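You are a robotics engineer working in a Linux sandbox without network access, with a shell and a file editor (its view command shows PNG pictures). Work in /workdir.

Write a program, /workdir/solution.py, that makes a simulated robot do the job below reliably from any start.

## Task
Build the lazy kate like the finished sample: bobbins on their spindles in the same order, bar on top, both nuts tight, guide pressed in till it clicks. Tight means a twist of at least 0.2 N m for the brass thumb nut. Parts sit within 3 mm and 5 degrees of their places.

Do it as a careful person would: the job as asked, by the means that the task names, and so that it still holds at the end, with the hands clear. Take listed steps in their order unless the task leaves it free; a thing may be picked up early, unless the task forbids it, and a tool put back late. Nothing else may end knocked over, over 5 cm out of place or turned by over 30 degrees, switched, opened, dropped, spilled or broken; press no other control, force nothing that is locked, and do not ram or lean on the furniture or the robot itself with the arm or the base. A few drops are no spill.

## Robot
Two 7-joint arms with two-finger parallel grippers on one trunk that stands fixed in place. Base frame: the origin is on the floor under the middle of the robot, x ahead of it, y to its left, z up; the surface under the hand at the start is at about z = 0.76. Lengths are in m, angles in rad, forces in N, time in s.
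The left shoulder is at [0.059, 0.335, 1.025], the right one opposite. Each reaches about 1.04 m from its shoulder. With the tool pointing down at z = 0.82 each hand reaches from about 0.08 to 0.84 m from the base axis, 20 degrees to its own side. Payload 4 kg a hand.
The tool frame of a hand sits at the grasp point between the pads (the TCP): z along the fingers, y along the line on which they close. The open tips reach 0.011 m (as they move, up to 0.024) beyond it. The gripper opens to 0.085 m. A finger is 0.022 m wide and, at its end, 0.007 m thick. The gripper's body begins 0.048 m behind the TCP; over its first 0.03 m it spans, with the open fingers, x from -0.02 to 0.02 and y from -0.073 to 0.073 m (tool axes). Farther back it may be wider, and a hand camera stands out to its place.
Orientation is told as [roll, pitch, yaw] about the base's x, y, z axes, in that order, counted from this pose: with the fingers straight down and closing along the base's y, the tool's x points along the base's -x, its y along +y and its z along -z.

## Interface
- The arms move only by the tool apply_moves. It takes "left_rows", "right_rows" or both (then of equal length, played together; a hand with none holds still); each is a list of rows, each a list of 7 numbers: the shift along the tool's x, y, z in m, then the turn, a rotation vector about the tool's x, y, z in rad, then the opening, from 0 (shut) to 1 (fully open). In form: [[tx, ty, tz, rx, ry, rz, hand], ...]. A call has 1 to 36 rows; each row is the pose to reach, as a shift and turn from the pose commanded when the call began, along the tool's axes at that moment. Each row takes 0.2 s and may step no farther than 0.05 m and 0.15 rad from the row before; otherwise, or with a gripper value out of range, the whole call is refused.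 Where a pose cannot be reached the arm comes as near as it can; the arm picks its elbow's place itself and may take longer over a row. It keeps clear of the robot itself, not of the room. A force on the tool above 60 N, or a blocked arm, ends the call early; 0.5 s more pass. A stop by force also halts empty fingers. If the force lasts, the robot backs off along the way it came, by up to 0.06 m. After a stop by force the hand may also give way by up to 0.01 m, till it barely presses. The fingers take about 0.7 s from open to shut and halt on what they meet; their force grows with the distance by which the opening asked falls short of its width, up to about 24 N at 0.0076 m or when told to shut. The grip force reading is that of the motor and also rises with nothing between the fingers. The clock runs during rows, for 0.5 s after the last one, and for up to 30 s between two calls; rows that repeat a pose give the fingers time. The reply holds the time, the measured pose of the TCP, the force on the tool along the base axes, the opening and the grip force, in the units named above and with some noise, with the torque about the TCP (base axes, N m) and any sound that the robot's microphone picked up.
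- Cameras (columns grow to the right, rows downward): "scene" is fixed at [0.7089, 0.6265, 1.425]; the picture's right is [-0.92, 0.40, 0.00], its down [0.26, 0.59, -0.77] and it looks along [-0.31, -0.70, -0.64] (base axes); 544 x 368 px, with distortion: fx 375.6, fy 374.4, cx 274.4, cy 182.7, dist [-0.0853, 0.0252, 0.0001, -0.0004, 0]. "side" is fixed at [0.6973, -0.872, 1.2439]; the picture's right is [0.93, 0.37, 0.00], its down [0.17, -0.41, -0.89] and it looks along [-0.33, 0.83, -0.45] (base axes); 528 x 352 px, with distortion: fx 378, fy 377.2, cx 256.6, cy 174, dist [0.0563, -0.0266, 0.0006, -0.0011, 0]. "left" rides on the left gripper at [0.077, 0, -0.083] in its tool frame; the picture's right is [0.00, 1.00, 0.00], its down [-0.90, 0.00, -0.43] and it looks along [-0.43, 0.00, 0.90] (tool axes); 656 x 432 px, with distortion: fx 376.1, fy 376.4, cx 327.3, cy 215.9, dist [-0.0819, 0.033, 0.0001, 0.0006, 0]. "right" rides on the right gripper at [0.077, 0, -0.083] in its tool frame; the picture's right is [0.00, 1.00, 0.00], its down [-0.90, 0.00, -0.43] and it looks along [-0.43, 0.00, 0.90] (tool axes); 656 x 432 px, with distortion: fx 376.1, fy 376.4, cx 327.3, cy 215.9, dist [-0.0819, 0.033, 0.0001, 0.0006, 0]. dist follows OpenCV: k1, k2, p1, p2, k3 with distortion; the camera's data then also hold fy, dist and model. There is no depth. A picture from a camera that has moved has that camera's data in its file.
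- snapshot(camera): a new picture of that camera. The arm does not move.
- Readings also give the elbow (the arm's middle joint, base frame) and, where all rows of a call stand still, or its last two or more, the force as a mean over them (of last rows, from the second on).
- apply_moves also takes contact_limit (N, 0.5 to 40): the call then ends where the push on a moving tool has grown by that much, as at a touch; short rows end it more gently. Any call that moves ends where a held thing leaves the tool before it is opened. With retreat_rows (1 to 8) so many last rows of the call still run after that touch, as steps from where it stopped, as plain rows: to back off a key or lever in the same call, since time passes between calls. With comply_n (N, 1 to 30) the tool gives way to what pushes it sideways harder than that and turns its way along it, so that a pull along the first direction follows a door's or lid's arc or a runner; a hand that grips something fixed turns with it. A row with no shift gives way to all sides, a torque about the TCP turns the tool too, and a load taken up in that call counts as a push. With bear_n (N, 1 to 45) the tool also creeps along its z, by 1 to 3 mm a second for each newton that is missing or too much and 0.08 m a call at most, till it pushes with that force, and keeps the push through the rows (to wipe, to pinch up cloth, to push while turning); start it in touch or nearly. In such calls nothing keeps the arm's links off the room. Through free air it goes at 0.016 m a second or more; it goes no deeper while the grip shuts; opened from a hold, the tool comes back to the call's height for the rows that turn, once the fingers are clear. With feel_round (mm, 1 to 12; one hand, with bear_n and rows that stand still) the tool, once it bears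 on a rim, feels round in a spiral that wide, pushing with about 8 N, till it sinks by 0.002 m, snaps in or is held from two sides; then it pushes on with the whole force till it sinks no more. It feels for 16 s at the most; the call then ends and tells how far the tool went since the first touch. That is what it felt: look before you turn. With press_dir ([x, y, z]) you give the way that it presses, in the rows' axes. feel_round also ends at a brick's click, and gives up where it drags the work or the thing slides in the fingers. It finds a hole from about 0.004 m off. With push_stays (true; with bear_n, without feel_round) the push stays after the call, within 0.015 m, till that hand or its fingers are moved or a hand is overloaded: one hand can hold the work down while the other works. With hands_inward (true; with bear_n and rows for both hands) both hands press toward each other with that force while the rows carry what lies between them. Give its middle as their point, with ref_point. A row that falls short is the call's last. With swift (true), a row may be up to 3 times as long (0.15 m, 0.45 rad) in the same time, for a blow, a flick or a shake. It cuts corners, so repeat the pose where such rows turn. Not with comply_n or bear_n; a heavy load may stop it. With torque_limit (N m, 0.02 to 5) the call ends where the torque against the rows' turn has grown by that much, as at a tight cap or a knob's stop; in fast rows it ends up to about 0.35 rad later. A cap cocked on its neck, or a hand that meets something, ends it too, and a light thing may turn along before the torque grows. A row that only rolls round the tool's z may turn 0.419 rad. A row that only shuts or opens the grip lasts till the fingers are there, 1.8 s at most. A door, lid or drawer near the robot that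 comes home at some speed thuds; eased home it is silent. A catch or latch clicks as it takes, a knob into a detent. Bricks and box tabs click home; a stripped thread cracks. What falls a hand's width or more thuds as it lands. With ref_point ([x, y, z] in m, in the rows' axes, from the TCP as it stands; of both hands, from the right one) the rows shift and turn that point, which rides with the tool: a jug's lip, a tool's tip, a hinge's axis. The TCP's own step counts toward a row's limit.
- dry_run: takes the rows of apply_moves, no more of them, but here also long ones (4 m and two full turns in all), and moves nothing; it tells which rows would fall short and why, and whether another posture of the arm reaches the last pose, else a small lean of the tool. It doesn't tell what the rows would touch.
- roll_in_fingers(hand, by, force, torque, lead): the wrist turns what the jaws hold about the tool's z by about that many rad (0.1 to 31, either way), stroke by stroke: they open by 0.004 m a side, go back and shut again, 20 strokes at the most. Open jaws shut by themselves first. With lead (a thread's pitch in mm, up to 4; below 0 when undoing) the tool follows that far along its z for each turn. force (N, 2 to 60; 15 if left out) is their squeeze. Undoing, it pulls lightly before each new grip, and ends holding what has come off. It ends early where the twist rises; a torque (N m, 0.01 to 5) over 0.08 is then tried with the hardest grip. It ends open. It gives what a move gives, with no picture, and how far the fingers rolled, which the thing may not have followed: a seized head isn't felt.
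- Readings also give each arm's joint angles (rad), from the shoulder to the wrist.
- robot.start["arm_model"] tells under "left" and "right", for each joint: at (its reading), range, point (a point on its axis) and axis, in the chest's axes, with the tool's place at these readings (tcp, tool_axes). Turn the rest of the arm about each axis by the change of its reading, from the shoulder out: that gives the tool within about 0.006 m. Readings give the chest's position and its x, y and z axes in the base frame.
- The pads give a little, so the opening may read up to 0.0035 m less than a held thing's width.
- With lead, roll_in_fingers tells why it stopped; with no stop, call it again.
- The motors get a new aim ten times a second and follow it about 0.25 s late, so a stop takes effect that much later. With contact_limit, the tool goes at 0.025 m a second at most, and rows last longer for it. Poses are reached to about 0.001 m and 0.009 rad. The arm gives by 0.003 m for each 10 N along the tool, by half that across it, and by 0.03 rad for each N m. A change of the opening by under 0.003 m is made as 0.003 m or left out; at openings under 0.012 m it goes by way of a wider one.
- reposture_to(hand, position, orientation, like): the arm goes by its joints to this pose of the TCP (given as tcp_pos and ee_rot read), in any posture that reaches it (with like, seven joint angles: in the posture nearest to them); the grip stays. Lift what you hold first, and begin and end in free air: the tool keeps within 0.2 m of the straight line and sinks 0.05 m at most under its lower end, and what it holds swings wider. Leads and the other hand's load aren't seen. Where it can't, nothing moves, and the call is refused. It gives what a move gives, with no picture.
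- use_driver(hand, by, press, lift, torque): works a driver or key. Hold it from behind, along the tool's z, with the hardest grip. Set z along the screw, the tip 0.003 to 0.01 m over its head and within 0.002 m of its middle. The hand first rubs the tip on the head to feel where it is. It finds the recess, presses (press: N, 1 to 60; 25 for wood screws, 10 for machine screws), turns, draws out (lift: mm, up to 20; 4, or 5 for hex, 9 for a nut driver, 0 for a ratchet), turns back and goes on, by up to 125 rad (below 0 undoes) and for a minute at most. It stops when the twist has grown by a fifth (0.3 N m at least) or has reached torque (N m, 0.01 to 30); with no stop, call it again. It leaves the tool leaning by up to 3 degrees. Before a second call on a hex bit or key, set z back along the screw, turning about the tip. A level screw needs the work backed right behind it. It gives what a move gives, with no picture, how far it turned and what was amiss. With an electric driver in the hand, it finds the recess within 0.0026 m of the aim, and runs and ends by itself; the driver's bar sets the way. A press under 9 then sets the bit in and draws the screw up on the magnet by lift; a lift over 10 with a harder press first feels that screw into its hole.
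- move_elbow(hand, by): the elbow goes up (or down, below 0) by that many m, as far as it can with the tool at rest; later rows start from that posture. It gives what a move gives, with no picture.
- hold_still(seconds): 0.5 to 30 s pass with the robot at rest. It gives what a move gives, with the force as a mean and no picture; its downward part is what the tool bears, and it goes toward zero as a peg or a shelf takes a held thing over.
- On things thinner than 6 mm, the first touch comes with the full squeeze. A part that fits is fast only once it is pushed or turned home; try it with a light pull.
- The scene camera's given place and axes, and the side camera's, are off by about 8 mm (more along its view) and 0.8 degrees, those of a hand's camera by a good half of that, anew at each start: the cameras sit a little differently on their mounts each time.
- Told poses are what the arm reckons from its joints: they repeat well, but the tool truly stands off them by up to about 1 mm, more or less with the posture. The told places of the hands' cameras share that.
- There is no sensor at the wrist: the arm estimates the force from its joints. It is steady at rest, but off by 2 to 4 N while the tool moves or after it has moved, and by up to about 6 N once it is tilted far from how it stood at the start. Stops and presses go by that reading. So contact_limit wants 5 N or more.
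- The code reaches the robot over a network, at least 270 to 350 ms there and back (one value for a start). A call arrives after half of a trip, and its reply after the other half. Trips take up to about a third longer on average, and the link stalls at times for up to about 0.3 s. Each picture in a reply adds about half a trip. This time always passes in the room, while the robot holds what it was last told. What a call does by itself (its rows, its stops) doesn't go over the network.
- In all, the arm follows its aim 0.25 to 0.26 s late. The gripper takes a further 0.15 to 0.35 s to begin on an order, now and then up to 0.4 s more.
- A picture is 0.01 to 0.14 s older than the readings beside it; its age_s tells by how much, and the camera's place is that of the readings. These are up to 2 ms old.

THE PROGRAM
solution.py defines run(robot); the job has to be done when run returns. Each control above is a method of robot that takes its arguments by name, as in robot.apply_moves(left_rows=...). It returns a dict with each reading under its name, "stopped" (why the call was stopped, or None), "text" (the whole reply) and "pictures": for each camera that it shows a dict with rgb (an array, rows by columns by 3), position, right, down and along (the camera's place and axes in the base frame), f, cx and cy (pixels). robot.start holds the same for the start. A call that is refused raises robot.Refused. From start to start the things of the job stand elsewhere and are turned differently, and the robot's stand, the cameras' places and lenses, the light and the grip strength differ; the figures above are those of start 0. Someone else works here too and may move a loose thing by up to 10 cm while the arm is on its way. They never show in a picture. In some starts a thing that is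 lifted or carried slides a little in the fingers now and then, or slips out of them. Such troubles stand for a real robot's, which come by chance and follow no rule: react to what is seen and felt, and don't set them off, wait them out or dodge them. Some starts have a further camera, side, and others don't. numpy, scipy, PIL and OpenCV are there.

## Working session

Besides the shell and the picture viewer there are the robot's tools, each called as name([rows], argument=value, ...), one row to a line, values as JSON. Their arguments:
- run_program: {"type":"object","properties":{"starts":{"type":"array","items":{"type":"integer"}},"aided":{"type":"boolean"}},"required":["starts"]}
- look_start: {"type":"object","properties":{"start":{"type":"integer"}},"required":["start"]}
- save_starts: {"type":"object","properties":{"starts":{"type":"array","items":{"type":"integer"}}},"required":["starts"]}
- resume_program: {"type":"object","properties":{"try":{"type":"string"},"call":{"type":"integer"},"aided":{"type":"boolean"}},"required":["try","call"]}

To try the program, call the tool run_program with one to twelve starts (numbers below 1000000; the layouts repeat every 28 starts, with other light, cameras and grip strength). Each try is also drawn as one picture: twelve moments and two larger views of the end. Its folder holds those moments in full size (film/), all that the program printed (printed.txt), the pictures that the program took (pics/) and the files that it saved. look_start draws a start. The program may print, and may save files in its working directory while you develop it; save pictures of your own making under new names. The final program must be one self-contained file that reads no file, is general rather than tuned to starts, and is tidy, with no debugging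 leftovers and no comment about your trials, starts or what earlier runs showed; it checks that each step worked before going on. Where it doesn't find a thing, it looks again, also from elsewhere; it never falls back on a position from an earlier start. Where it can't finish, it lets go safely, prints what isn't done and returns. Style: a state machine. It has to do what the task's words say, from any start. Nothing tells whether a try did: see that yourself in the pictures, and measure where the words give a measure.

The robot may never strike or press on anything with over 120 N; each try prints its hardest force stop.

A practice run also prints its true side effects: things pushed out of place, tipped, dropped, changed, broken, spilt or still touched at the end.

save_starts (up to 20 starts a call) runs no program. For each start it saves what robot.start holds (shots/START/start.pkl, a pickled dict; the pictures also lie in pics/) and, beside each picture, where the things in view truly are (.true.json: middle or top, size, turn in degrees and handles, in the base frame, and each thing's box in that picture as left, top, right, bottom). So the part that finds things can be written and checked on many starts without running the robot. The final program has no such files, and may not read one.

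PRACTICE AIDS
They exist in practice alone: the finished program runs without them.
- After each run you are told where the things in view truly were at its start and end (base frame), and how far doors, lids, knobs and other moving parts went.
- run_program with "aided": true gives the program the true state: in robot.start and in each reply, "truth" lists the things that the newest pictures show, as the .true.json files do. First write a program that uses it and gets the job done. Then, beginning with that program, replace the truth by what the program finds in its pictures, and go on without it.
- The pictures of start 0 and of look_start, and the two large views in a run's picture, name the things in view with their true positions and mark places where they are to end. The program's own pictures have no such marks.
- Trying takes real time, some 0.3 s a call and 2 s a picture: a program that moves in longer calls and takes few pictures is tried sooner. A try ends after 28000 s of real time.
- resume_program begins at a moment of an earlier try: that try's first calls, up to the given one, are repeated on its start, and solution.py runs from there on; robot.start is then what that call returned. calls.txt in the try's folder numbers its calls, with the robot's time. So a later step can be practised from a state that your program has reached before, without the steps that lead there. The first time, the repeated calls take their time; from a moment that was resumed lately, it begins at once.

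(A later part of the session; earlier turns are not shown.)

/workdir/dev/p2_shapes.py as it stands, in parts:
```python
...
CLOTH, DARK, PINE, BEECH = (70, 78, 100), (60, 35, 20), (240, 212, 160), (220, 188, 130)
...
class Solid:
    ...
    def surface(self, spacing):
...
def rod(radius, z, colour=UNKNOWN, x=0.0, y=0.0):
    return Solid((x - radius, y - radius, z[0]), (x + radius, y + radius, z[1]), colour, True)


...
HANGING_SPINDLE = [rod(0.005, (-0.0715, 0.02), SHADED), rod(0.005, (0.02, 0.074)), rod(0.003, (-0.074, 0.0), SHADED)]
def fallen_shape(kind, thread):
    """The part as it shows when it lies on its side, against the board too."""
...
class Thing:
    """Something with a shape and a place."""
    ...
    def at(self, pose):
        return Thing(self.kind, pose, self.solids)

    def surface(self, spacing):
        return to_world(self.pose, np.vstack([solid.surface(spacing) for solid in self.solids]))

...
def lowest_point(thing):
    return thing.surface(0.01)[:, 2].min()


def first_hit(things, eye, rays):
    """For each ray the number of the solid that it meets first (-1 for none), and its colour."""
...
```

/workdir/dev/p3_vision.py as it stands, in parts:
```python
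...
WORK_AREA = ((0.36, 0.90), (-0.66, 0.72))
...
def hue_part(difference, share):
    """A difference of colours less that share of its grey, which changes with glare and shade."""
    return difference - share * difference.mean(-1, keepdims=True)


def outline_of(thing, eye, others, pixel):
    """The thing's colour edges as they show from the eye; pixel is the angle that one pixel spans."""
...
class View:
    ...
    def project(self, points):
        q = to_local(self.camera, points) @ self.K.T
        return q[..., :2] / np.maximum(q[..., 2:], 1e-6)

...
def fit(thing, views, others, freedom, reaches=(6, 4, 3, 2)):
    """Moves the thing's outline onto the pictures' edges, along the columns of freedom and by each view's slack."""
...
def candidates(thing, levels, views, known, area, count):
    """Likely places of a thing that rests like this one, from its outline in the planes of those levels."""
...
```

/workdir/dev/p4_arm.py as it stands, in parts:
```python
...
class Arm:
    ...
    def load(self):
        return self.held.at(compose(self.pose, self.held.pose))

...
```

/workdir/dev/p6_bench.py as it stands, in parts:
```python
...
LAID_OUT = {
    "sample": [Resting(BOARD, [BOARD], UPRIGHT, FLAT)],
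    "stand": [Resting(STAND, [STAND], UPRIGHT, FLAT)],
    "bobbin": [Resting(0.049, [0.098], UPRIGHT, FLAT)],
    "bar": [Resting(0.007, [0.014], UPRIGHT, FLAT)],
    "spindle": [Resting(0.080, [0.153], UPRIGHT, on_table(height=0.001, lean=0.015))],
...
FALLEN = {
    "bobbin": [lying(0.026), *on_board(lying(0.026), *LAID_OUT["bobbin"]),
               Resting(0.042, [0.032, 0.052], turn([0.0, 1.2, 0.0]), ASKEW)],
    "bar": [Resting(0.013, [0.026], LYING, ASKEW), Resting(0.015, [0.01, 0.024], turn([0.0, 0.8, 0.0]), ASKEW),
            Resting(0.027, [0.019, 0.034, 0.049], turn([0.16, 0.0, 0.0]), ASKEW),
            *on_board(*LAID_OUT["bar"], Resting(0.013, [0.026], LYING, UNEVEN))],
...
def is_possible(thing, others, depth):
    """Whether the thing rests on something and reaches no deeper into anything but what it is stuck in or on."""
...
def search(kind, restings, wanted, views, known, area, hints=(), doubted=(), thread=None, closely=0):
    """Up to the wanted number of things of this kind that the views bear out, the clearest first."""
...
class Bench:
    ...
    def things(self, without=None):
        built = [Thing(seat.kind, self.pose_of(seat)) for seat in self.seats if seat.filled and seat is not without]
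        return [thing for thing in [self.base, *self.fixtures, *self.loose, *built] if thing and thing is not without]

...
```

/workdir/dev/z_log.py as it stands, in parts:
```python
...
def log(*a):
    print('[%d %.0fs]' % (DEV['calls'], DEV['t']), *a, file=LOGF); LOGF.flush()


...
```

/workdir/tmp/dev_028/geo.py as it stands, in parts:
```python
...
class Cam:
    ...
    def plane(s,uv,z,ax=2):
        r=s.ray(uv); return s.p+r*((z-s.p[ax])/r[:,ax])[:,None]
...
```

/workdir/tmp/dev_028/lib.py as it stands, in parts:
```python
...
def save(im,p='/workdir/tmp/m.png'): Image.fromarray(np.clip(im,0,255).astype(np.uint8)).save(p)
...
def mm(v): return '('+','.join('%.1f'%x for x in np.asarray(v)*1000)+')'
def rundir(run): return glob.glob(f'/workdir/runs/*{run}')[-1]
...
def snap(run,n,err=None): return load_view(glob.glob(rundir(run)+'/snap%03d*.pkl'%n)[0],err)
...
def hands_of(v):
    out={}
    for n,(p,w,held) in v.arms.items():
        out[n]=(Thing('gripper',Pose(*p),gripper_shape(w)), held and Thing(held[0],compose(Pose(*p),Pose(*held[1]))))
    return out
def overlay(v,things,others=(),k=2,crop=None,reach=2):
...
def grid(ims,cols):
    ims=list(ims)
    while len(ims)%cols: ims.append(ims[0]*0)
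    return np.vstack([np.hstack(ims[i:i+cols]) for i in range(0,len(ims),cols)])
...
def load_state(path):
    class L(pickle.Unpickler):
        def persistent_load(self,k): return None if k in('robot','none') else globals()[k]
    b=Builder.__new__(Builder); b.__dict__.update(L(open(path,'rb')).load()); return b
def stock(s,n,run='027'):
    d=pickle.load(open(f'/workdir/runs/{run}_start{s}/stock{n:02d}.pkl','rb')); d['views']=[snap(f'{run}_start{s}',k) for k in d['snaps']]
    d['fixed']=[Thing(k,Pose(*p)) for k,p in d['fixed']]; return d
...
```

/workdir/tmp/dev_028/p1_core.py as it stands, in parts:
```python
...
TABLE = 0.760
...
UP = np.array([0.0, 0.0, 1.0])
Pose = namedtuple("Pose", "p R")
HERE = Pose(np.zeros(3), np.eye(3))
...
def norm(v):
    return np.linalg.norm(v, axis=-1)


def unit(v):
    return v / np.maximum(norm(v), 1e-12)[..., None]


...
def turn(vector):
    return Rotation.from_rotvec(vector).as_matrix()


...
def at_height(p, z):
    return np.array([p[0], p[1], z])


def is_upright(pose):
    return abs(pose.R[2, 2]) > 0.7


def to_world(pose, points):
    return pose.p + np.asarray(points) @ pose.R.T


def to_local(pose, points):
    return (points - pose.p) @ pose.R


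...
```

View /workdir/tmp/m.png

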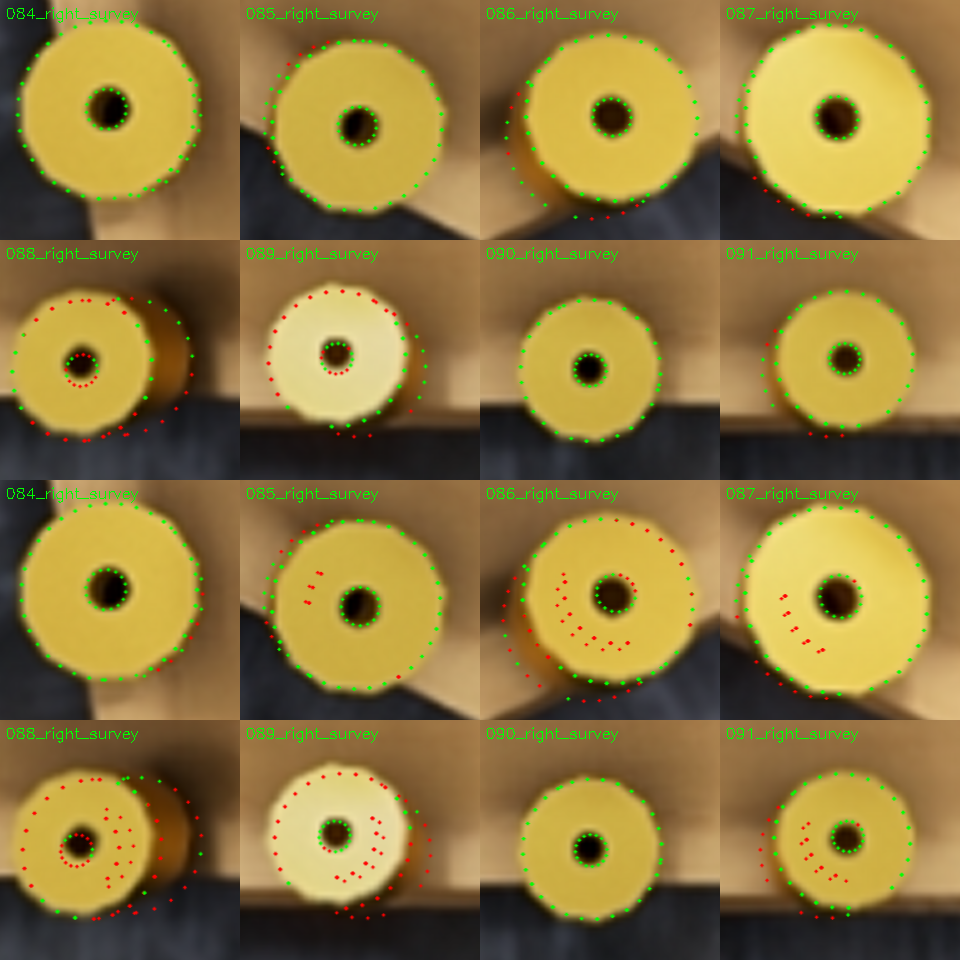

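```bash
cd /workdir; grep -n -e stock -e FAILED runs/037_start360/log.txt | cut -c1-150 | head -8; ls runs/037_start360 | grep -e choose | tr '\n' ' '; ls runs/037_start360 | grep -e survey | tr '\n' ' ' | sed 's/_survey.pkl//g; s/snap//g'; cat > tmp/i2.py <<'E'
exec(open('/workdir/dev/lib.py').read())
run='037_start360'
b=load_state(rundir(run)+'/state0677_choose.pkl'); 
known=[t for t in b.bench.things() if t.kind!='guide']; c=np.array([0.761,0.159,0.788])
area=(b.bench.base.pose.p[0]+np.array([-0.27,0.2]),WORK_AREA[1])
ims=[]
for first in (91,104):
  views=[snap(run,n) for n in range(first,first+12)]
  for resting in LAID_OUT['guide'][:2]:
    pose=Pose((TABLE+resting.height)*UP,resting.axes); model=Thing('guide',pose,None)
    poses=candidates(model,np.add(resting.outline_heights,TABLE),views,known,area,50)
    d=[norm((p.p-c)[:2]) for p in poses]; k=int(np.argmin(d))
    ok=[is_possible(model.at(p),known,0.009) for p in poses]
    st=model.at(Pose(at_height(c,pose.p[2]),pose.R)); r=fit(st,views,known,resting.freedom)
    print('%.3f'%resting.height,resting.axes[2,2].round(),len(poses),'rank',k,sum(ok[:k]),'d %.3f'%d[k],ok[k],'| at truth: share %.2f wit %d n %d'%(r.share,r.witnesses,r.points),mm(r.pose.p-c),is_possible(st.at(r.pose),known,0.004))
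    if resting.height<0.03 and first==91: ims+=[overlay(v,[st.at(r.pose)],known,3,(c,(240,240))) for v in views]
save(grid(ims,4))
E
python tmp/i2.py
```

```text
7:[64 108s]     stock bas truth | sam truth | sta truth | bob truth | bob truth | bob truth | bar truth | spi truth | spi truth | spi truth | nut trut
92:[454 1110s] !! FAILED carry StepFailed('the nut slipped out of the fingers')
95:[498 1178s]     stock bas truth | sam truth | sta truth | nut truth | gui truth [0, 0, 0]
114:[635 1565s] !! FAILED pick StepFailed('the part is not where it was')
117:[677 1630s]     stock bas truth | sam truth | sta truth | gui truth LYING [0, 0, 0]
121:[683 1672s] !! FAILED pick StepFailed('the part is not where it was')
124:[727 1739s]     stock bas truth | sam truth | sta truth | gui truth [0, 0, 0]
128:[733 1774s] !! FAILED pick StepFailed('the part is not where it was')
state0064_choose.pkl state0097_choose.pkl state0131_choose.pkl state0185_choose.pkl state0220_choose.pkl state0252_choose.pkl state0284_choose.pkl state0320_choose.pkl state0355_choose.pkl state0442_choose.pkl state0498_choose.pkl state0530_choose.pkl state0629_choose.pkl state0677_choose.pkl state0727_choose.pkl state0776_choose.pkl state0818_choose.pkl state0861_choose.pkl state0891_choose.pkl 010_right 011_right 012_right 013_right 014_left 015_left 016_left 017_left 071_left 072_left 073_left 074_left 075_right 076_right 077_right 078_right 079_left 080_left 081_left 082_left 091_right 092_right 093_right 094_right 095_right 096_right 097_right 098_right 099_left 100_left 101_left 102_left 104_left 105_left 106_left 107_left 108_right 109_right 110_right 111_right 112_left 113_left 114_left 115_left 117_right 118_right 119_right 120_right 121_right 122_right 123_right 124_right 125_left 126_left 127_left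 128_left 129_right 130_right 131_right 132_right 133_right 134_right 135_right 136_right 137_left 138_left 139_left 140_left 141_right 142_right 143_right 144_right 145_right 146_right 147_right 148_right 149_left 150_left 151_left 152_left 0.028 1.0 50 rank 30 30 d 0.116 True | at truth: share 0.79 wit 7 n 283 (0.3,0.3,-0.9) True
0.044 1.0 50 rank 44 0 d 0.156 False | at truth: share 0.60 wit 6 n 302 (0.3,0.4,12.5) True
0.028 1.0 50 rank 14 13 d 0.174 True | at truth: share 0.79 wit 10 n 336 (0.1,0.5,-0.7) True
0.044 1.0 50 rank 41 1 d 0.165 False | at truth: share 0.67 wit 10 n 366 (-0.2,0.5,12.2) True
```

View /workdir/tmp/m.png

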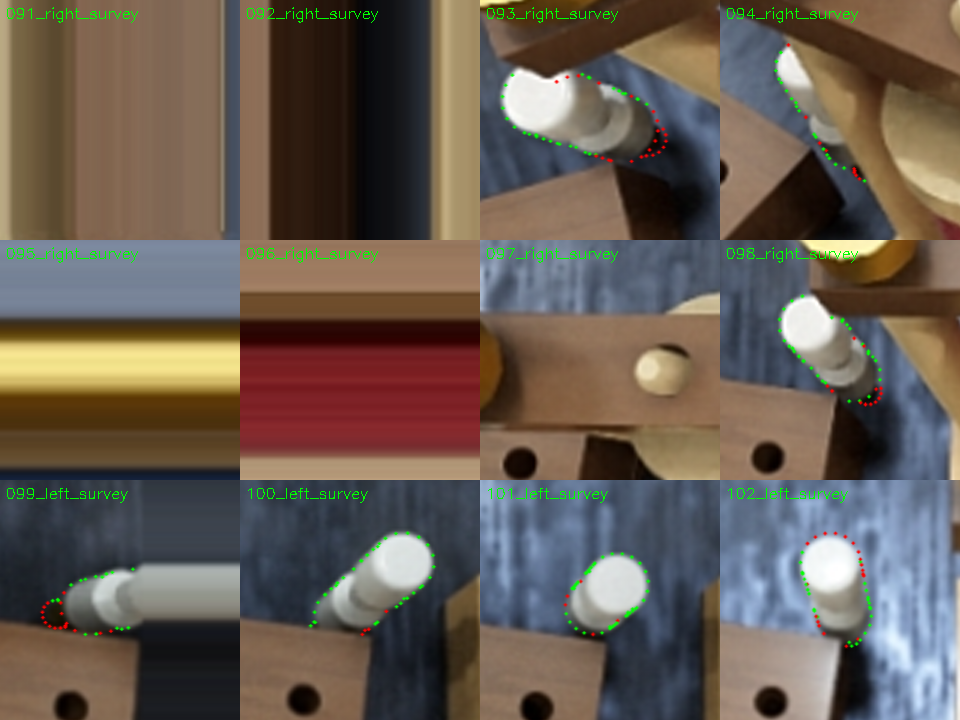

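```bash
cd /workdir; cat > tmp/j0.py <<'E'
exec(open('/workdir/dev/lib.py').read())
cases=pickle.load(open('tmp/cases2.pkl','rb')); print(len(cases))
import collections
print(collections.Counter(c[3] for c in cases))
for run,s,n,k,t in cases: print(run,s,n,k,t['tilt'],np.round(t['centre'],3),t.get('yaw'))
E
python tmp/j0.py | head -80; ls runs | tr '\n' ' '; df -h /workdir | tail -1
```

```text
151
Counter({'spindle': 68, 'bobbin': 39, 'guide': 22, 'nut': 11, 'bar': 11})
027 196 2 spindle 90 [0.543 0.221 0.765] -34.0
027 196 3 spindle 90 [0.54  0.169 0.765] -35.0
027 196 9 bobbin 96 [0.497 0.123 0.79 ] 56.0
027 196 9 spindle 90 [0.55  0.162 0.765] -35.0
027 196 15 bobbin 109 [0.52  0.022 0.8  ] -80.0
027 196 18 nut 39 [ 0.605 -0.222  0.771] 18.0
027 198 2 spindle 90 [0.795 0.021 0.794] -145.0
027 198 3 spindle 90 [0.764 0.15  0.794] -162.0
027 198 13 bar 90 [0.668 0.04  0.773] -81.0
027 198 19 guide 90 [ 0.693 -0.002  0.77 ] -171.0
027 200 2 guide 90 [0.706 0.208 0.77 ] 85.0
027 200 2 spindle 90 [ 0.616 -0.028  0.794] -155.0
027 200 3 spindle 90 [0.528 0.133 0.765] 147.0
027 200 9 bobbin 0 [ 0.57  -0.028  0.838] -84.0
027 200 10 bobbin 13 [0.588 0.017 0.842] -75.0
027 200 11 bobbin 3 [ 0.638 -0.06   0.847] -33.0
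027 200 25 guide 90 [0.546 0.3   0.769] 86.0
027 201 2 spindle 90 [0.536 0.228 0.765] -47.0
027 201 4 spindle 75 [0.76  0.114 0.783] -89.0
027 201 5 spindle 90 [0.533 0.099 0.765] 139.0
027 201 6 bobbin 0 [0.633 0.144 0.838] 108.0
027 201 8 bobbin 0 [0.623 0.118 0.838] 47.0
027 201 9 bar 0 [0.63  0.034 0.796] -90.0
027 203 2 spindle 90 [ 0.749 -0.143  0.794] 34.0
027 203 3 spindle 90 [ 0.896 -0.021  0.765] -149.0
027 203 3 spindle 90 [ 0.763 -0.132  0.794] -148.0
027 203 9 bobbin 90 [0.562 0.154 0.786] -113.0
027 203 10 bobbin 90 [ 0.715 -0.018  0.815] -102.0
027 203 11 bar 180 [ 0.688 -0.066  0.796] -100.0
027 204 3 guide 90 [0.647 0.138 0.769] -108.0
027 204 3 spindle 79 [0.666 0.136 0.779] -6.0
027 204 4 spindle 90 [0.711 0.017 0.794] -147.0
027 204 6 bobbin 0 [ 0.687 -0.037  0.838] -135.0
027 204 7 guide 90 [0.651 0.151 0.77 ] -114.0
027 204 7 bobbin 90 [0.604 0.111 0.786] -117.0
027 204 13 bobbin 90 [0.619 0.14  0.786] -117.0
027 204 13 bobbin 109 [ 0.62  -0.031  0.8  ] 77.0
027 205 5 spindle 90 [0.623 0.198 0.794] -11.0
027 205 6 bobbin 0 [0.633 0.152 0.838] -5.0
027 205 7 bobbin 90 [0.573 0.045 0.786] 9.0
027 208 2 spindle 90 [0.609 0.178 0.765] -168.0
027 208 3 spindle 91 [0.689 0.121 0.796] 176.0
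027 208 4 spindle 90 [0.606 0.126 0.765] -16.0
027 208 5 bobbin 0 [ 0.665 -0.015  0.838] -90.0
027 208 13 bar 0 [ 0.667 -0.091  0.796] 89.0
027 211 2 spindle 90 [0.7   0.077 0.794] 5.0
027 211 3 spindle 90 [0.649 0.147 0.765] -37.0
027 211 4 spindle 90 [0.67  0.096 0.794] -53.0
027 211 5 bobbin 90 [ 0.7   -0.035  0.815] 45.0
027 211 6 bobbin 90 [0.605 0.014 0.785] -44.0
027 211 8 bar 0 [ 0.689 -0.044  0.796] -84.0
027 216 2 spindle 90 [ 0.688 -0.015  0.794] -149.0
027 216 3 spindle 90 [0.633 0.1   0.794] -1.0
027 216 4 spindle 90 [0.59  0.157 0.765] -23.0
027 216 10 bobbin 90 [0.525 0.076 0.786] 92.0
027 216 16 bobbin 96 [0.628 0.18  0.791] 45.0
027 216 18 nut 90 [ 0.521 -0.04   0.774] 76.0
027 216 19 nut 0 [0.662 0.086 0.797] -12.0
027 216 23 guide 90 [0.628 0.034 0.799] 129.0
027 221 2 spindle 90 [ 0.687 -0.076  0.794] -159.0
027 221 3 spindle 90 [ 0.702 -0.063  0.794] 26.0
027 221 3 spindle 90 [0.845 0.039 0.765] -156.0
027 221 4 spindle 109 [ 0.737 -0.031  0.787] 73.0
027 221 4 spindle 90 [0.628 0.06  0.794] -91.0
027 221 5 spindle 90 [ 0.517 -0.041  0.765] 61.0
027 221 6 bobbin 90 [ 0.528 -0.008  0.786] 90.0
027 221 8 spindle 90 [ 0.738 -0.046  0.794] -95.0
027 221 8 bobbin 112 [0.577 0.051 0.802] -101.0
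027 221 14 bar 128 [ 0.582 -0.092  0.775] -81.0
027 221 20 guide 90 [0.587 0.285 0.77 ] -37.0
027 223 1 guide 90 [0.647 0.135 0.769] 97.0
027 223 2 spindle 90 [0.612 0.145 0.765] 169.0
027 223 3 spindle 90 [0.643 0.063 0.765] 139.0
027 223 12 bar 90 [ 0.644 -0.066  0.773] -90.0
027 223 18 guide 90 [0.672 0.015 0.799] -165.0
035 309 2 spindle 90 [0.544 0.154 0.765] -24.0
035 309 3 spindle 90 [0.544 0.314 0.765] -173.0
035 309 4 spindle 90 [0.543 0.332 0.765] -173.0
003_start0 004_start0 005_start0 006_start0 007_start28 008_start28 009_start28 010_start28 013_start113 013_start114 013_start116 013_start117 013_start119 013_start120 013_start122 013_start124 013_start126 013_start128 013_start130 013_start139 014_start28 014_start30 015_start28 015_start30 016_start28 016_start30 017_start28 018_start28 019_start0 019_start27 019_start30 019_start4 020_start0 020_start30 021_start0 022_start0 023_start0 024_start0 025_start0 026_start169 026_start171 026_start172 026_start173 026_start174 026_start176 026_start177 026_start179 026_start182 026_start186 026_start191 026_start195 027_start196 027_start198 027_start200 027_start201 027_start203 027_start204 027_start205 027_start208 027_start211 027_start216 027_start221 027_start223 028_start280 028_start281 028_start282 028_start283 028_start284 028_start285 028_start286 028_start287 028_start288 028_start289 028_start290 028_start307 029_start288 030_start223 031_start196 032_start196 033_start223 034_start196 035_start309 035_start311 035_start314 035_start318 035_start319 035_start321 035_start322 035_start324 035_start325 035_start326 035_start327 035_start329 036_start347 036_start348 036_start349 036_start350 036_start351 036_start352 036_start353 036_start354 036_start355 036_start356 036_start357 036_start358 037_start359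 037_start360 037_start361 037_start362 037_start363 037_start364 037_start365 037_start366 037_start367 037_start368 037_start369 037_start370 /dev/vda        252G   19G   63G  24% /
```

```bash
cd /workdir; cat > tmp/jcases.py <<'E'
def all_cases():
    """(label, kind, truth dict, loader) ; loader gives views, known, thread"""
    out=[]
    for run,s,n,k,t in pickle.load(open('/workdir/tmp/cases2.pkl','rb')):
        def load(run=run,s=s,n=n,k=k,t=t):
            d=stock(s,n,run)
            others=[np.array(o['centre']) for kk,o in d['truth'] if o['centre']!=t['centre']]
            known=[x for x in d['fixed'] if abs(x.pose.p[1])<2]+[Thing(kk,Pose(*p)) for kk,p in d['loose'] if any(norm(p[0]-o)<0.01 for o in others)]
            thread=d['threads'][['blue','yellow','red'].index(t['name'].split()[0])] if k=='bobbin' else None
            return d['views'],known,None if thread is None else 200*unit(thread)
        out.append(('%d/%d'%(s,n),k,t,load))
    for run,k,c,tilt,state,firsts in (('037_start368','nut',[0.565,-0.137,0.797],0,'0511',(84,96,108,120,132)),('037_start360','guide',[0.761,0.159,0.788],0,'0677',(91,104,117,129,141))):
        for first in firsts:
            def load(run=run,k=k,state=state,first=first):
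                b=load_state(rundir(run)+'/state%s_choose.pkl'%state)
                return [snap(run,n) for n in range(first,first+12)],[x for x in b.bench.things() if x not in b.bench.loose or x.kind!=k],None
            out.append(('%s/%d'%(run[-3:],first),k,dict(centre=c,tilt=tilt),load))
    return out
E
cat > tmp/j1.py <<'E'
exec(open('/workdir/dev/lib.py').read()); exec(open('/workdir/tmp/jcases.py').read()); exec(open('/workdir/tmp/jvar.py').read())
names=sys.argv[2].split(','); sel=sys.argv[3:]
cs=[c for c in all_cases() if not sel or c[1] in sel or c[0] in sel]
res={}
for label,k,t,load in cs[int(sys.argv[1])::2]:
    views,known,thread=load(); c=np.array(t['centre'])
    if k=='bobbin' and thread is None: continue
    area=(known[0].pose.p[0]+np.array([-0.25,0.2]),WORK_AREA[1]); row=[]
    rest=[r for r in LAID_OUT[k]+FALLEN[k] if abs(TABLE+r.height-c[2])<0.016 and abs(abs(r.axes[2,2])-abs(np.cos(np.radians(t['tilt']))))<0.7]
    for name in names:
        best=99
        for resting in rest:
            pose=Pose((TABLE+resting.height)*UP,resting.axes); model=Thing(k,pose,None if is_upright(pose) else fallen_shape(k,thread))
            poses=[p for p in VAR[name](model,np.add(resting.outline_heights,TABLE),views,known,area,50) if is_possible(model.at(p),known,0.009)]
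            tol={'nut':0.008,'guide':0.012,'bobbin':0.016}.get(k,0.022)
            best=min([best]+[i for i,p in enumerate(poses) if norm((p.p-c)[:2])<tol])
        row.append(best)
    print(label,k,t['tilt'],'%.3f'%(c[2]-TABLE),*row,flush=True)
E
cat > tmp/jvar.py <<'E'
def open_mask(view,clouds):
    mask=np.ones(view.rgb.shape[:2],np.uint8)
    for pts in clouds:
        pts=pts[to_local(view.camera,pts)[:,2]>0.02]
        if len(pts)>2: cv2.fillConvexPoly(mask,cv2.convexHull(view.project(pts).astype(np.int32)),0)
    return cv2.erode(mask,np.ones((5,5),np.uint8))&view.uncovered
def make(occl,unsigned,prior=0.7):
    def field_of(views,plane,colour,known):
        level=plane[0,0,2]; eye=plane.mean((0,1))+9*UP
        below=[thing for thing in known if lowest_point(thing)<level]
        backdrop=first_hit(below,eye,unit(plane.reshape(-1,3)-eye))[1].reshape(plane.shape).astype(np.float32)
        is_plain=norm(cv2.blur(backdrop,(5,5))-backdrop)<1
        weights=np.where(is_plain[...,None],unit(hue_part(colour-backdrop,0.5)),0.0).astype(np.float32)
        clouds=[to_world(t.pose,s.surface(0.008)) for t in known for s in t.solids] if occl else []
        clouds=[p[p[:,2]>level] for p in clouds]
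        field,looks=np.zeros((*plane.shape[:2],2),np.float32),np.zeros(plane.shape[:2],np.float32)
        for view in views:
            uv=view.project(plane).astype(np.float32)
            seen=cv2.remap(open_mask(view,clouds),uv,None,cv2.INTER_NEAREST)
            flat=cv2.GaussianBlur(cv2.remap(cv2.blur(view.rgb,(2,2)),uv,None,cv2.INTER_LINEAR),(0,0),0.8)
            if unsigned:
                g=hue_part(np.array(np.gradient(flat,axis=(0,1))),unsigned); z=((g[0]+1j*g[1])**2).sum(-1)
                slope=np.stack([z.real,z.imag],-1).astype(np.float32)
                field+=slope/(norm(slope)[...,None]+20)*seen[...,None]
            else:
                slope=np.einsum("aijc,ijc->ija",np.gradient(flat,axis=(0,1)),weights)
                field+=slope/(norm(slope)[...,None]+6)*seen[...,None]
            looks+=seen
        return field/(looks[...,None]+prior)
    def cands(thing,levels,views,known,area,count):
        cell=0.0035 if thing.radius>0.09 else 0.002
        ticks=[np.arange(low,high,cell) for low,high in area]
        ground=np.stack(np.meshgrid(*ticks,[0.0],indexing="ij"),-1)[:,:,0]
        colour,half=thing.solids[0].colour,int(thing.radius/cell)+2
        fields=[np.pad(field_of(views,ground+level*UP,colour,known),[(half,half),(half,half),(0,0)]).astype(np.float32) for level in levels]
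        floor=PINE if lowest_point(thing)>TABLE+0.02 else CLOTH
        outline=outline_of(thing,thing.pose.p+3*UP,[Thing("floor",HERE,[rod(1.0,(0.0,0.1),floor)])],0.0003)
        points=outline.points@thing.pose.R.T
        inward=-outline.outward*np.sign(outline.contrast@hue_part(colour-floor,0.5))[:,None]
        gaps=np.abs(thing.pose.p[2]+points[:,2:]-levels)
        layer=np.where(gaps.min(1)<0.011,gaps.argmin(1),-1)
        is_round=thing.solids[0].is_round and thing.pose.R[2,2]**2>0.5
        span=np.pi if thing.kind in("base","sample","guide","nut") or len(levels)>1 else np.pi/2
        best,best_yaw=np.zeros(ground.shape[:2]),np.zeros(ground.shape[:2])
        for yaw in [0.0] if is_round else np.arange(-span,span,min(2.2/half,0.2)):
            R=turn(yaw*UP)[:2]; v=inward@R.T
            if unsigned: z=(v[:,0]+1j*v[:,1])**2; v=np.stack([z.real,z.imag],-1)
            patterns=np.zeros((len(levels)+1,2*half+1,2*half+1,2),np.float32)
            np.add.at(patterns,(layer,*np.round(R@points.T/cell).astype(int)+half),v/sum(layer>=0))
            score=sum(cv2.matchTemplate(field,pattern,cv2.TM_CCORR) for field,pattern in zip(fields,patterns))
            best_yaw[score>best]=yaw; best=np.maximum(best,score)
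        peaks=np.argwhere((best==cv2.dilate(best,np.ones((9,9),np.uint8)))&(best>0.12))
        peaks=sorted(map(tuple,peaks),key=lambda peak:-best[peak])[:count]
        global LAST; LAST=best,ground
        return [Pose(at_height(ground[peak],thing.pose.p[2]),turn(best_yaw[peak]*UP)@thing.pose.R) for peak in peaks]
    return cands
VAR=dict(A=candidates,B=make(True,0),B2=make(True,0,2.0),C=make(True,0.5),C2=make(True,0.5,2.0),D2=make(True,0.8,2.0))
E
export OMP_NUM_THREADS=1; for i in 0 1; do timeout 560 python tmp/j1.py $i A,B,B2,C,C2,D2 nut guide > tmp/j1_$i.txt 2>&1 & done; wait; cat tmp/j1_0.txt tmp/j1_1.txt | sort -k2,2 -k4,4
```

```text
200/25 guide 90 0.009 0 0 0 0 0 0
204/3 guide 90 0.009 3 3 1 19 11 4
223/1 guide 90 0.009 0 0 0 0 0 0
322/25 guide 90 0.009 0 0 0 0 0 0
198/19 guide 90 0.010 0 0 0 0 0 0
200/2 guide 90 0.010 0 0 0 0 0 0
204/7 guide 90 0.010 99 99 17 0 0 0
221/20 guide 90 0.010 0 0 0 1 6 13
311/7 guide 90 0.010 1 1 0 0 0 0
314/17 guide 90 0.010 0 0 0 0 0 0
318/18 guide 90 0.010 0 0 0 0 0 0
321/18 guide 90 0.010 0 0 0 0 0 0
322/23 guide 90 0.010 0 0 0 0 0 0
322/24 guide 90 0.010 0 0 0 0 0 0
322/27 guide 90 0.010 0 0 0 0 0 0
325/9 guide 90 0.010 0 0 0 0 0 0
327/15 guide 90 0.010 0 0 0 0 0 0
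319/13 guide 124 0.022 0 0 0 0 0 0
309/15 guide 180 0.028 0 0 0 0 0 0
360/104 guide 0 0.028 99 23 3 0 0 0
360/117 guide 0 0.028 99 38 6 0 0 0
360/129 guide 0 0.028 99 24 2 0 0 0
360/91 guide 0 0.028 99 37 4 0 0 0
216/23 guide 90 0.039 1 1 1 8 8 3
223/18 guide 90 0.039 1 1 1 10 7 9
329/18 guide 90 0.039 0 0 0 99 29 99
309/8 nut 180 0.008 0 0 0 0 0 0
322/16 nut 180 0.008 0 0 0 0 0 0
326/13 nut 180 0.008 0 0 0 0 0 0
196/18 nut 39 0.011 0 0 0 0 0 0
326/14 nut 90 0.013 3 3 3 99 99 99
216/18 nut 90 0.014 3 3 3 99 99 99
309/9 nut 90 0.014 0 0 0 99 99 99
216/19 nut 0 0.037 99 99 99 0 0 0
321/17 nut 0 0.037 1 1 2 0 0 0
324/21 nut 0 0.037 99 99 99 0 0 0
329/11 nut 0 0.037 99 99 99 0 0 0
368/108 nut 0 0.037 99 99 99 0 0 0
368/120 nut 0 0.037 99 99 99 0 0 0
368/132 nut 0 0.037 99 99 99 0 0 0
368/84 nut 0 0.037 99 99 99 0 0 0
368/96 nut 0 0.037 99 99 99 0 0 0
```

```bash
cd /workdir; export OMP_NUM_THREADS=1; for i in 0 1; do timeout 3000 python tmp/j1.py $i A,B2,C2 spindle bobbin bar > tmp/j1_$i.txt 2>&1 & done; wait; cat tmp/j1_0.txt tmp/j1_1.txt | sort -k2,2 -k4,4 | awk '$5+$6+$7>0'; cat tmp/j1_?.txt | wc -l
```

```text
329/5 bobbin 90 0.025 0 0 1
208/5 bobbin 0 0.078 1 0 0
309/5 bobbin 0 0.078 1 0 0
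314/6 bobbin 0 0.078 2 0 0
200/11 bobbin 3 0.087 5 10 1
324/2 spindle 90 0.005 0 0 1
325/4 spindle 90 0.005 0 0 1
326/2 spindle 90 0.005 0 0 2
198/3 spindle 90 0.034 0 1 1
211/2 spindle 90 0.034 0 0 1
322/3 spindle 90 0.034 2 0 0
208/3 spindle 91 0.036 0 0 2
118
```

```bash
cd /workdir; cat > tmp/i3.py <<'E'
exec(open('/workdir/dev/lib.py').read())
run='037_start362'; ims=[]
for n in map(int,sys.argv[1:]):
    v=snap(run,n); H=hands_of(v); held=[h for g,h in H.values() if h]
    ts=[Thing('spindle',h.pose,HANGING_SPINDLE) for h in held]
    ims.append(overlay(v,ts,[g for g,h in H.values()],1))
save(grid(ims,2))
E
python tmp/i3.py 64 65 66 67 132 133
```

```text
(no output)
```

View /workdir/tmp/m.png

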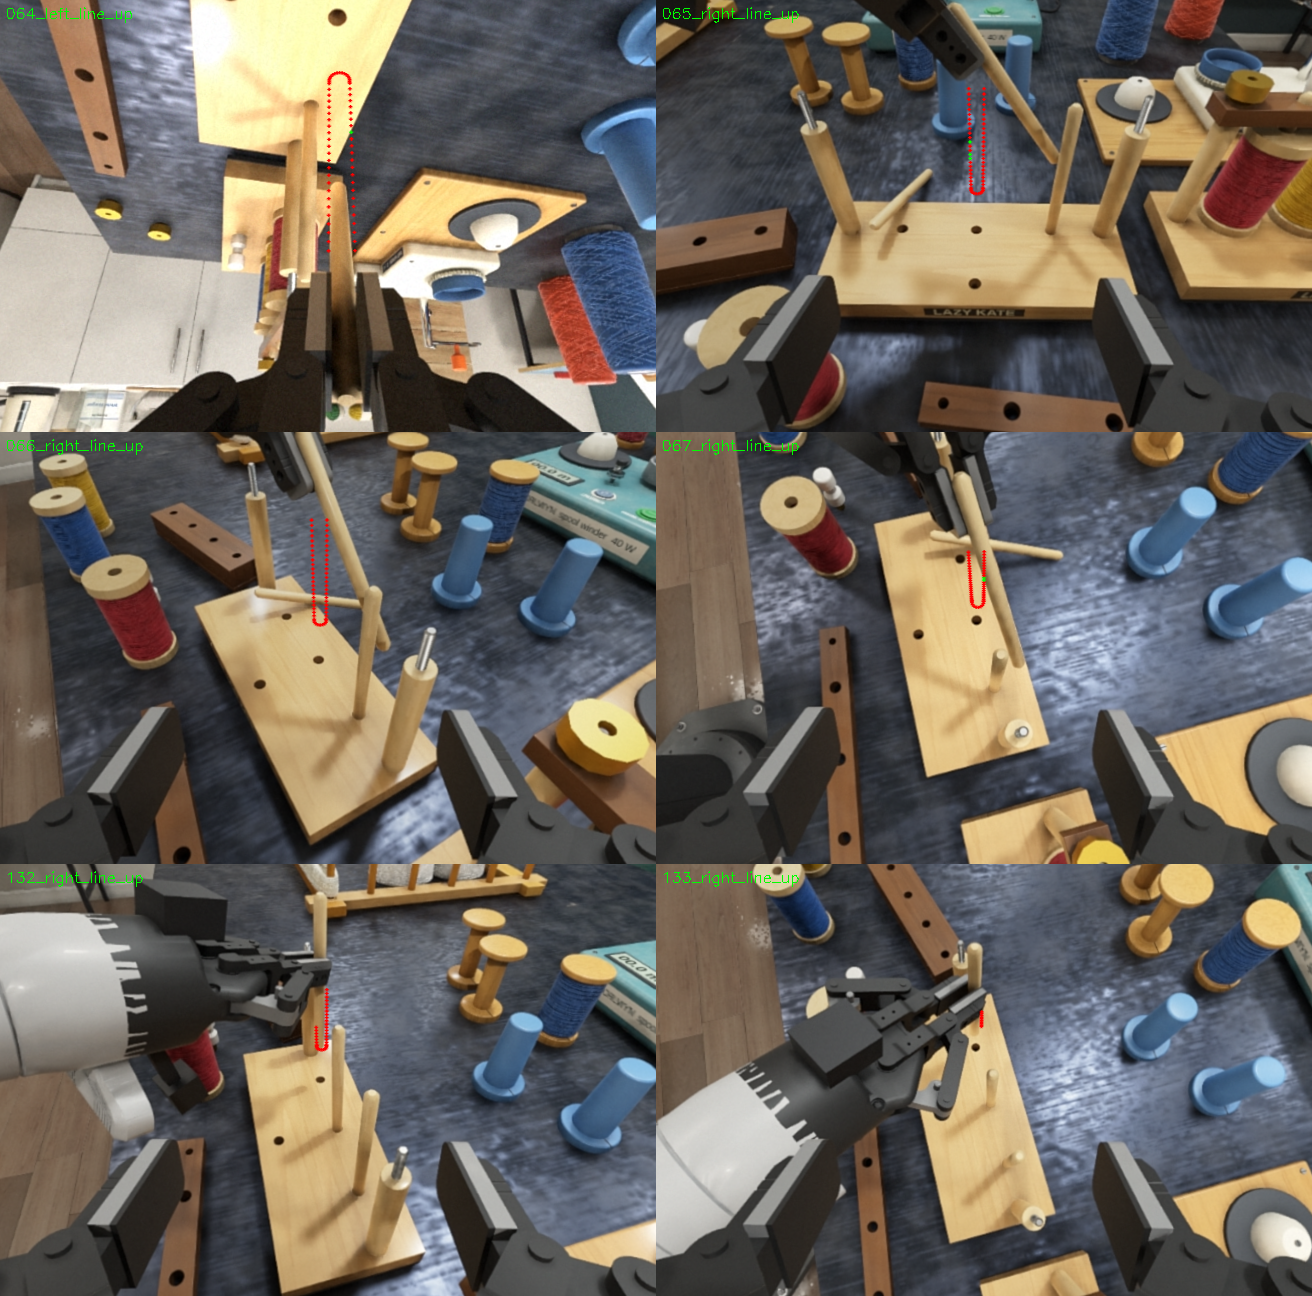

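```bash
cd /workdir; cat > tmp/i4.py <<'E'
import glob,re,collections
for d in sorted(glob.glob('runs/02[6-9]_*')+glob.glob('runs/03*')):
    try: L=open(d+'/log.txt').read().split('\n')
    except: continue
    held=None
    for i,l in enumerate(L):
        m=re.search(r'held (\w+) (\[.*?\]) share ([\d.]+) n(\d+) moved (\S+) rot (\[.*?\])',l)
        if m: held=m.groups()
        m=re.search(r'insert -> (\w+) left ([-\d.]+)',l)
        if m and held:
            nxt=next((x for x in L[i+1:] if 'FAILED' in x or ' plan ' in x or 'REACH' in x or 'FINISH' in x or 'insert ->' in x),'')
            bad='FAILED check' in nxt
            left=float(m.group(2))
            if float(held[2])<0.55 or bad or (m.group(1)!='line_up' and left>4 and held[0] not in('bobbin','guide')) or (held[0]=='spindle' and int(held[3])<60): print(d[5:],held[0],'share',held[2],'n',held[3],held[4],m.group(1),left,'BAD' if bad else '')
E
python tmp/i4.py
```

```text
026_start169 spindle share 0.97 n 40 (-0.9,0.5,0.0) release -0.1 
026_start172 spindle share 1.00 n 38 (0.3,-0.2,0.0) release 1.0 
026_start173 spindle share 1.00 n 38 (-0.2,0.1,-0.0) release -0.4 
026_start176 spindle share 1.00 n 55 (0.2,0.2,1.2) release 0.8 
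026_start176 spindle share 0.98 n 57 (-0.1,0.1,0.1) release 0.1 
026_start186 spindle share 0.95 n 43 (-0.7,0.4,-0.4) release 0.7 
026_start186 spindle share 0.93 n 43 (-1.1,0.6,-0.7) release -2.1 
026_start191 spindle share 0.98 n 47 (-0.2,0.3,1.3) release 0.9 
026_start191 spindle share 0.95 n 40 (-0.5,0.2,0.0) release 0.4 
027_start196 spindle share 1.00 n 39 (0.3,-0.1,0.0) release -1.5 
027_start200 spindle share 1.00 n 37 (0.1,-0.1,0.0) release 0.1 
027_start200 bobbin share 0.91 n 108 (1.4,-0.1,1.7) release 14.6 BAD
027_start200 bobbin share 0.94 n 127 (-1.0,-0.7,-0.2) release 8.4 BAD
027_start200 bobbin share 0.88 n 122 (-1.4,0.2,0.8) release 9.0 BAD
027_start200 bobbin share 0.93 n 123 (-1.5,0.4,1.3) release 9.5 BAD
027_start200 bobbin share 0.96 n 131 (-1.1,-0.4,0.3) release 9.1 BAD
027_start200 bar share 0.81 n 377 (0.0,0.0,0.2) release 13.2 BAD
027_start200 bar share 0.76 n 217 (0.6,0.6,0.7) release 10.2 
027_start203 spindle share 0.97 n 39 (-0.4,0.2,0.0) line_up 65.2 
027_start203 spindle share 1.00 n 50 (0.5,-0.0,0.2) release -0.8 
027_start208 bobbin share 0.24 n 151 (-2.3,6.5,3.9) release 78.7 BAD
027_start208 bar share 0.73 n 357 (0.4,-0.8,-0.2) release 15.1 BAD
027_start221 spindle share 0.36 n 161 (-1.7,-1.3,3.8) release -0.8 BAD
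027_start221 bobbin share 0.20 n 124 (-2.0,-3.5,-0.6) release 92.2 BAD
028_start280 spindle share 1.00 n 36 (0.3,-0.1,-0.0) release 0.4 
028_start280 spindle share 0.96 n 55 (0.0,0.6,-0.4) release 0.3 
028_start284 spindle share 1.00 n 33 (0.4,-0.3,-0.0) release -0.6 
028_start285 spindle share 1.00 n 39 (0.0,-0.0,0.0) release -0.5 
028_start287 spindle share 0.94 n 49 (0.9,-0.5,0.7) release 14.0 
028_start289 spindle share 0.98 n 41 (-0.9,0.5,0.0) release -0.2 
028_start290 spindle share 1.00 n 39 (-0.1,0.0,0.0) release -1.0 
028_start290 spindle share 1.00 n 38 (0.2,-0.1,-0.0) release -0.0 
035_start309 guide share 0.52 n 89 (1.0,-0.4,1.6) line_up 26.1 
035_start322 guide share 0.79 n 121 (-0.6,0.9,-2.1) press -0.0 BAD
035_start329 bobbin share 0.16 n 234 (2.6,-0.7,-3.7) release 44.7 BAD
036_start354 spindle share 0.93 n 30 (-0.9,-0.3,0.6) release 1.4 
037_start362 spindle share 0.20 n 174 (6.8,0.5,-3.1) release 0.4 BAD
037_start362 spindle share 0.90 n 31 (-0.7,2.2,-2.5) release 12.7 BAD
037_start362 spindle share 0.89 n 35 (1.7,1.3,-0.2) release -0.0 
037_start363 spindle share 0.93 n 72 (2.6,3.9,11.6) release 13.9 
```

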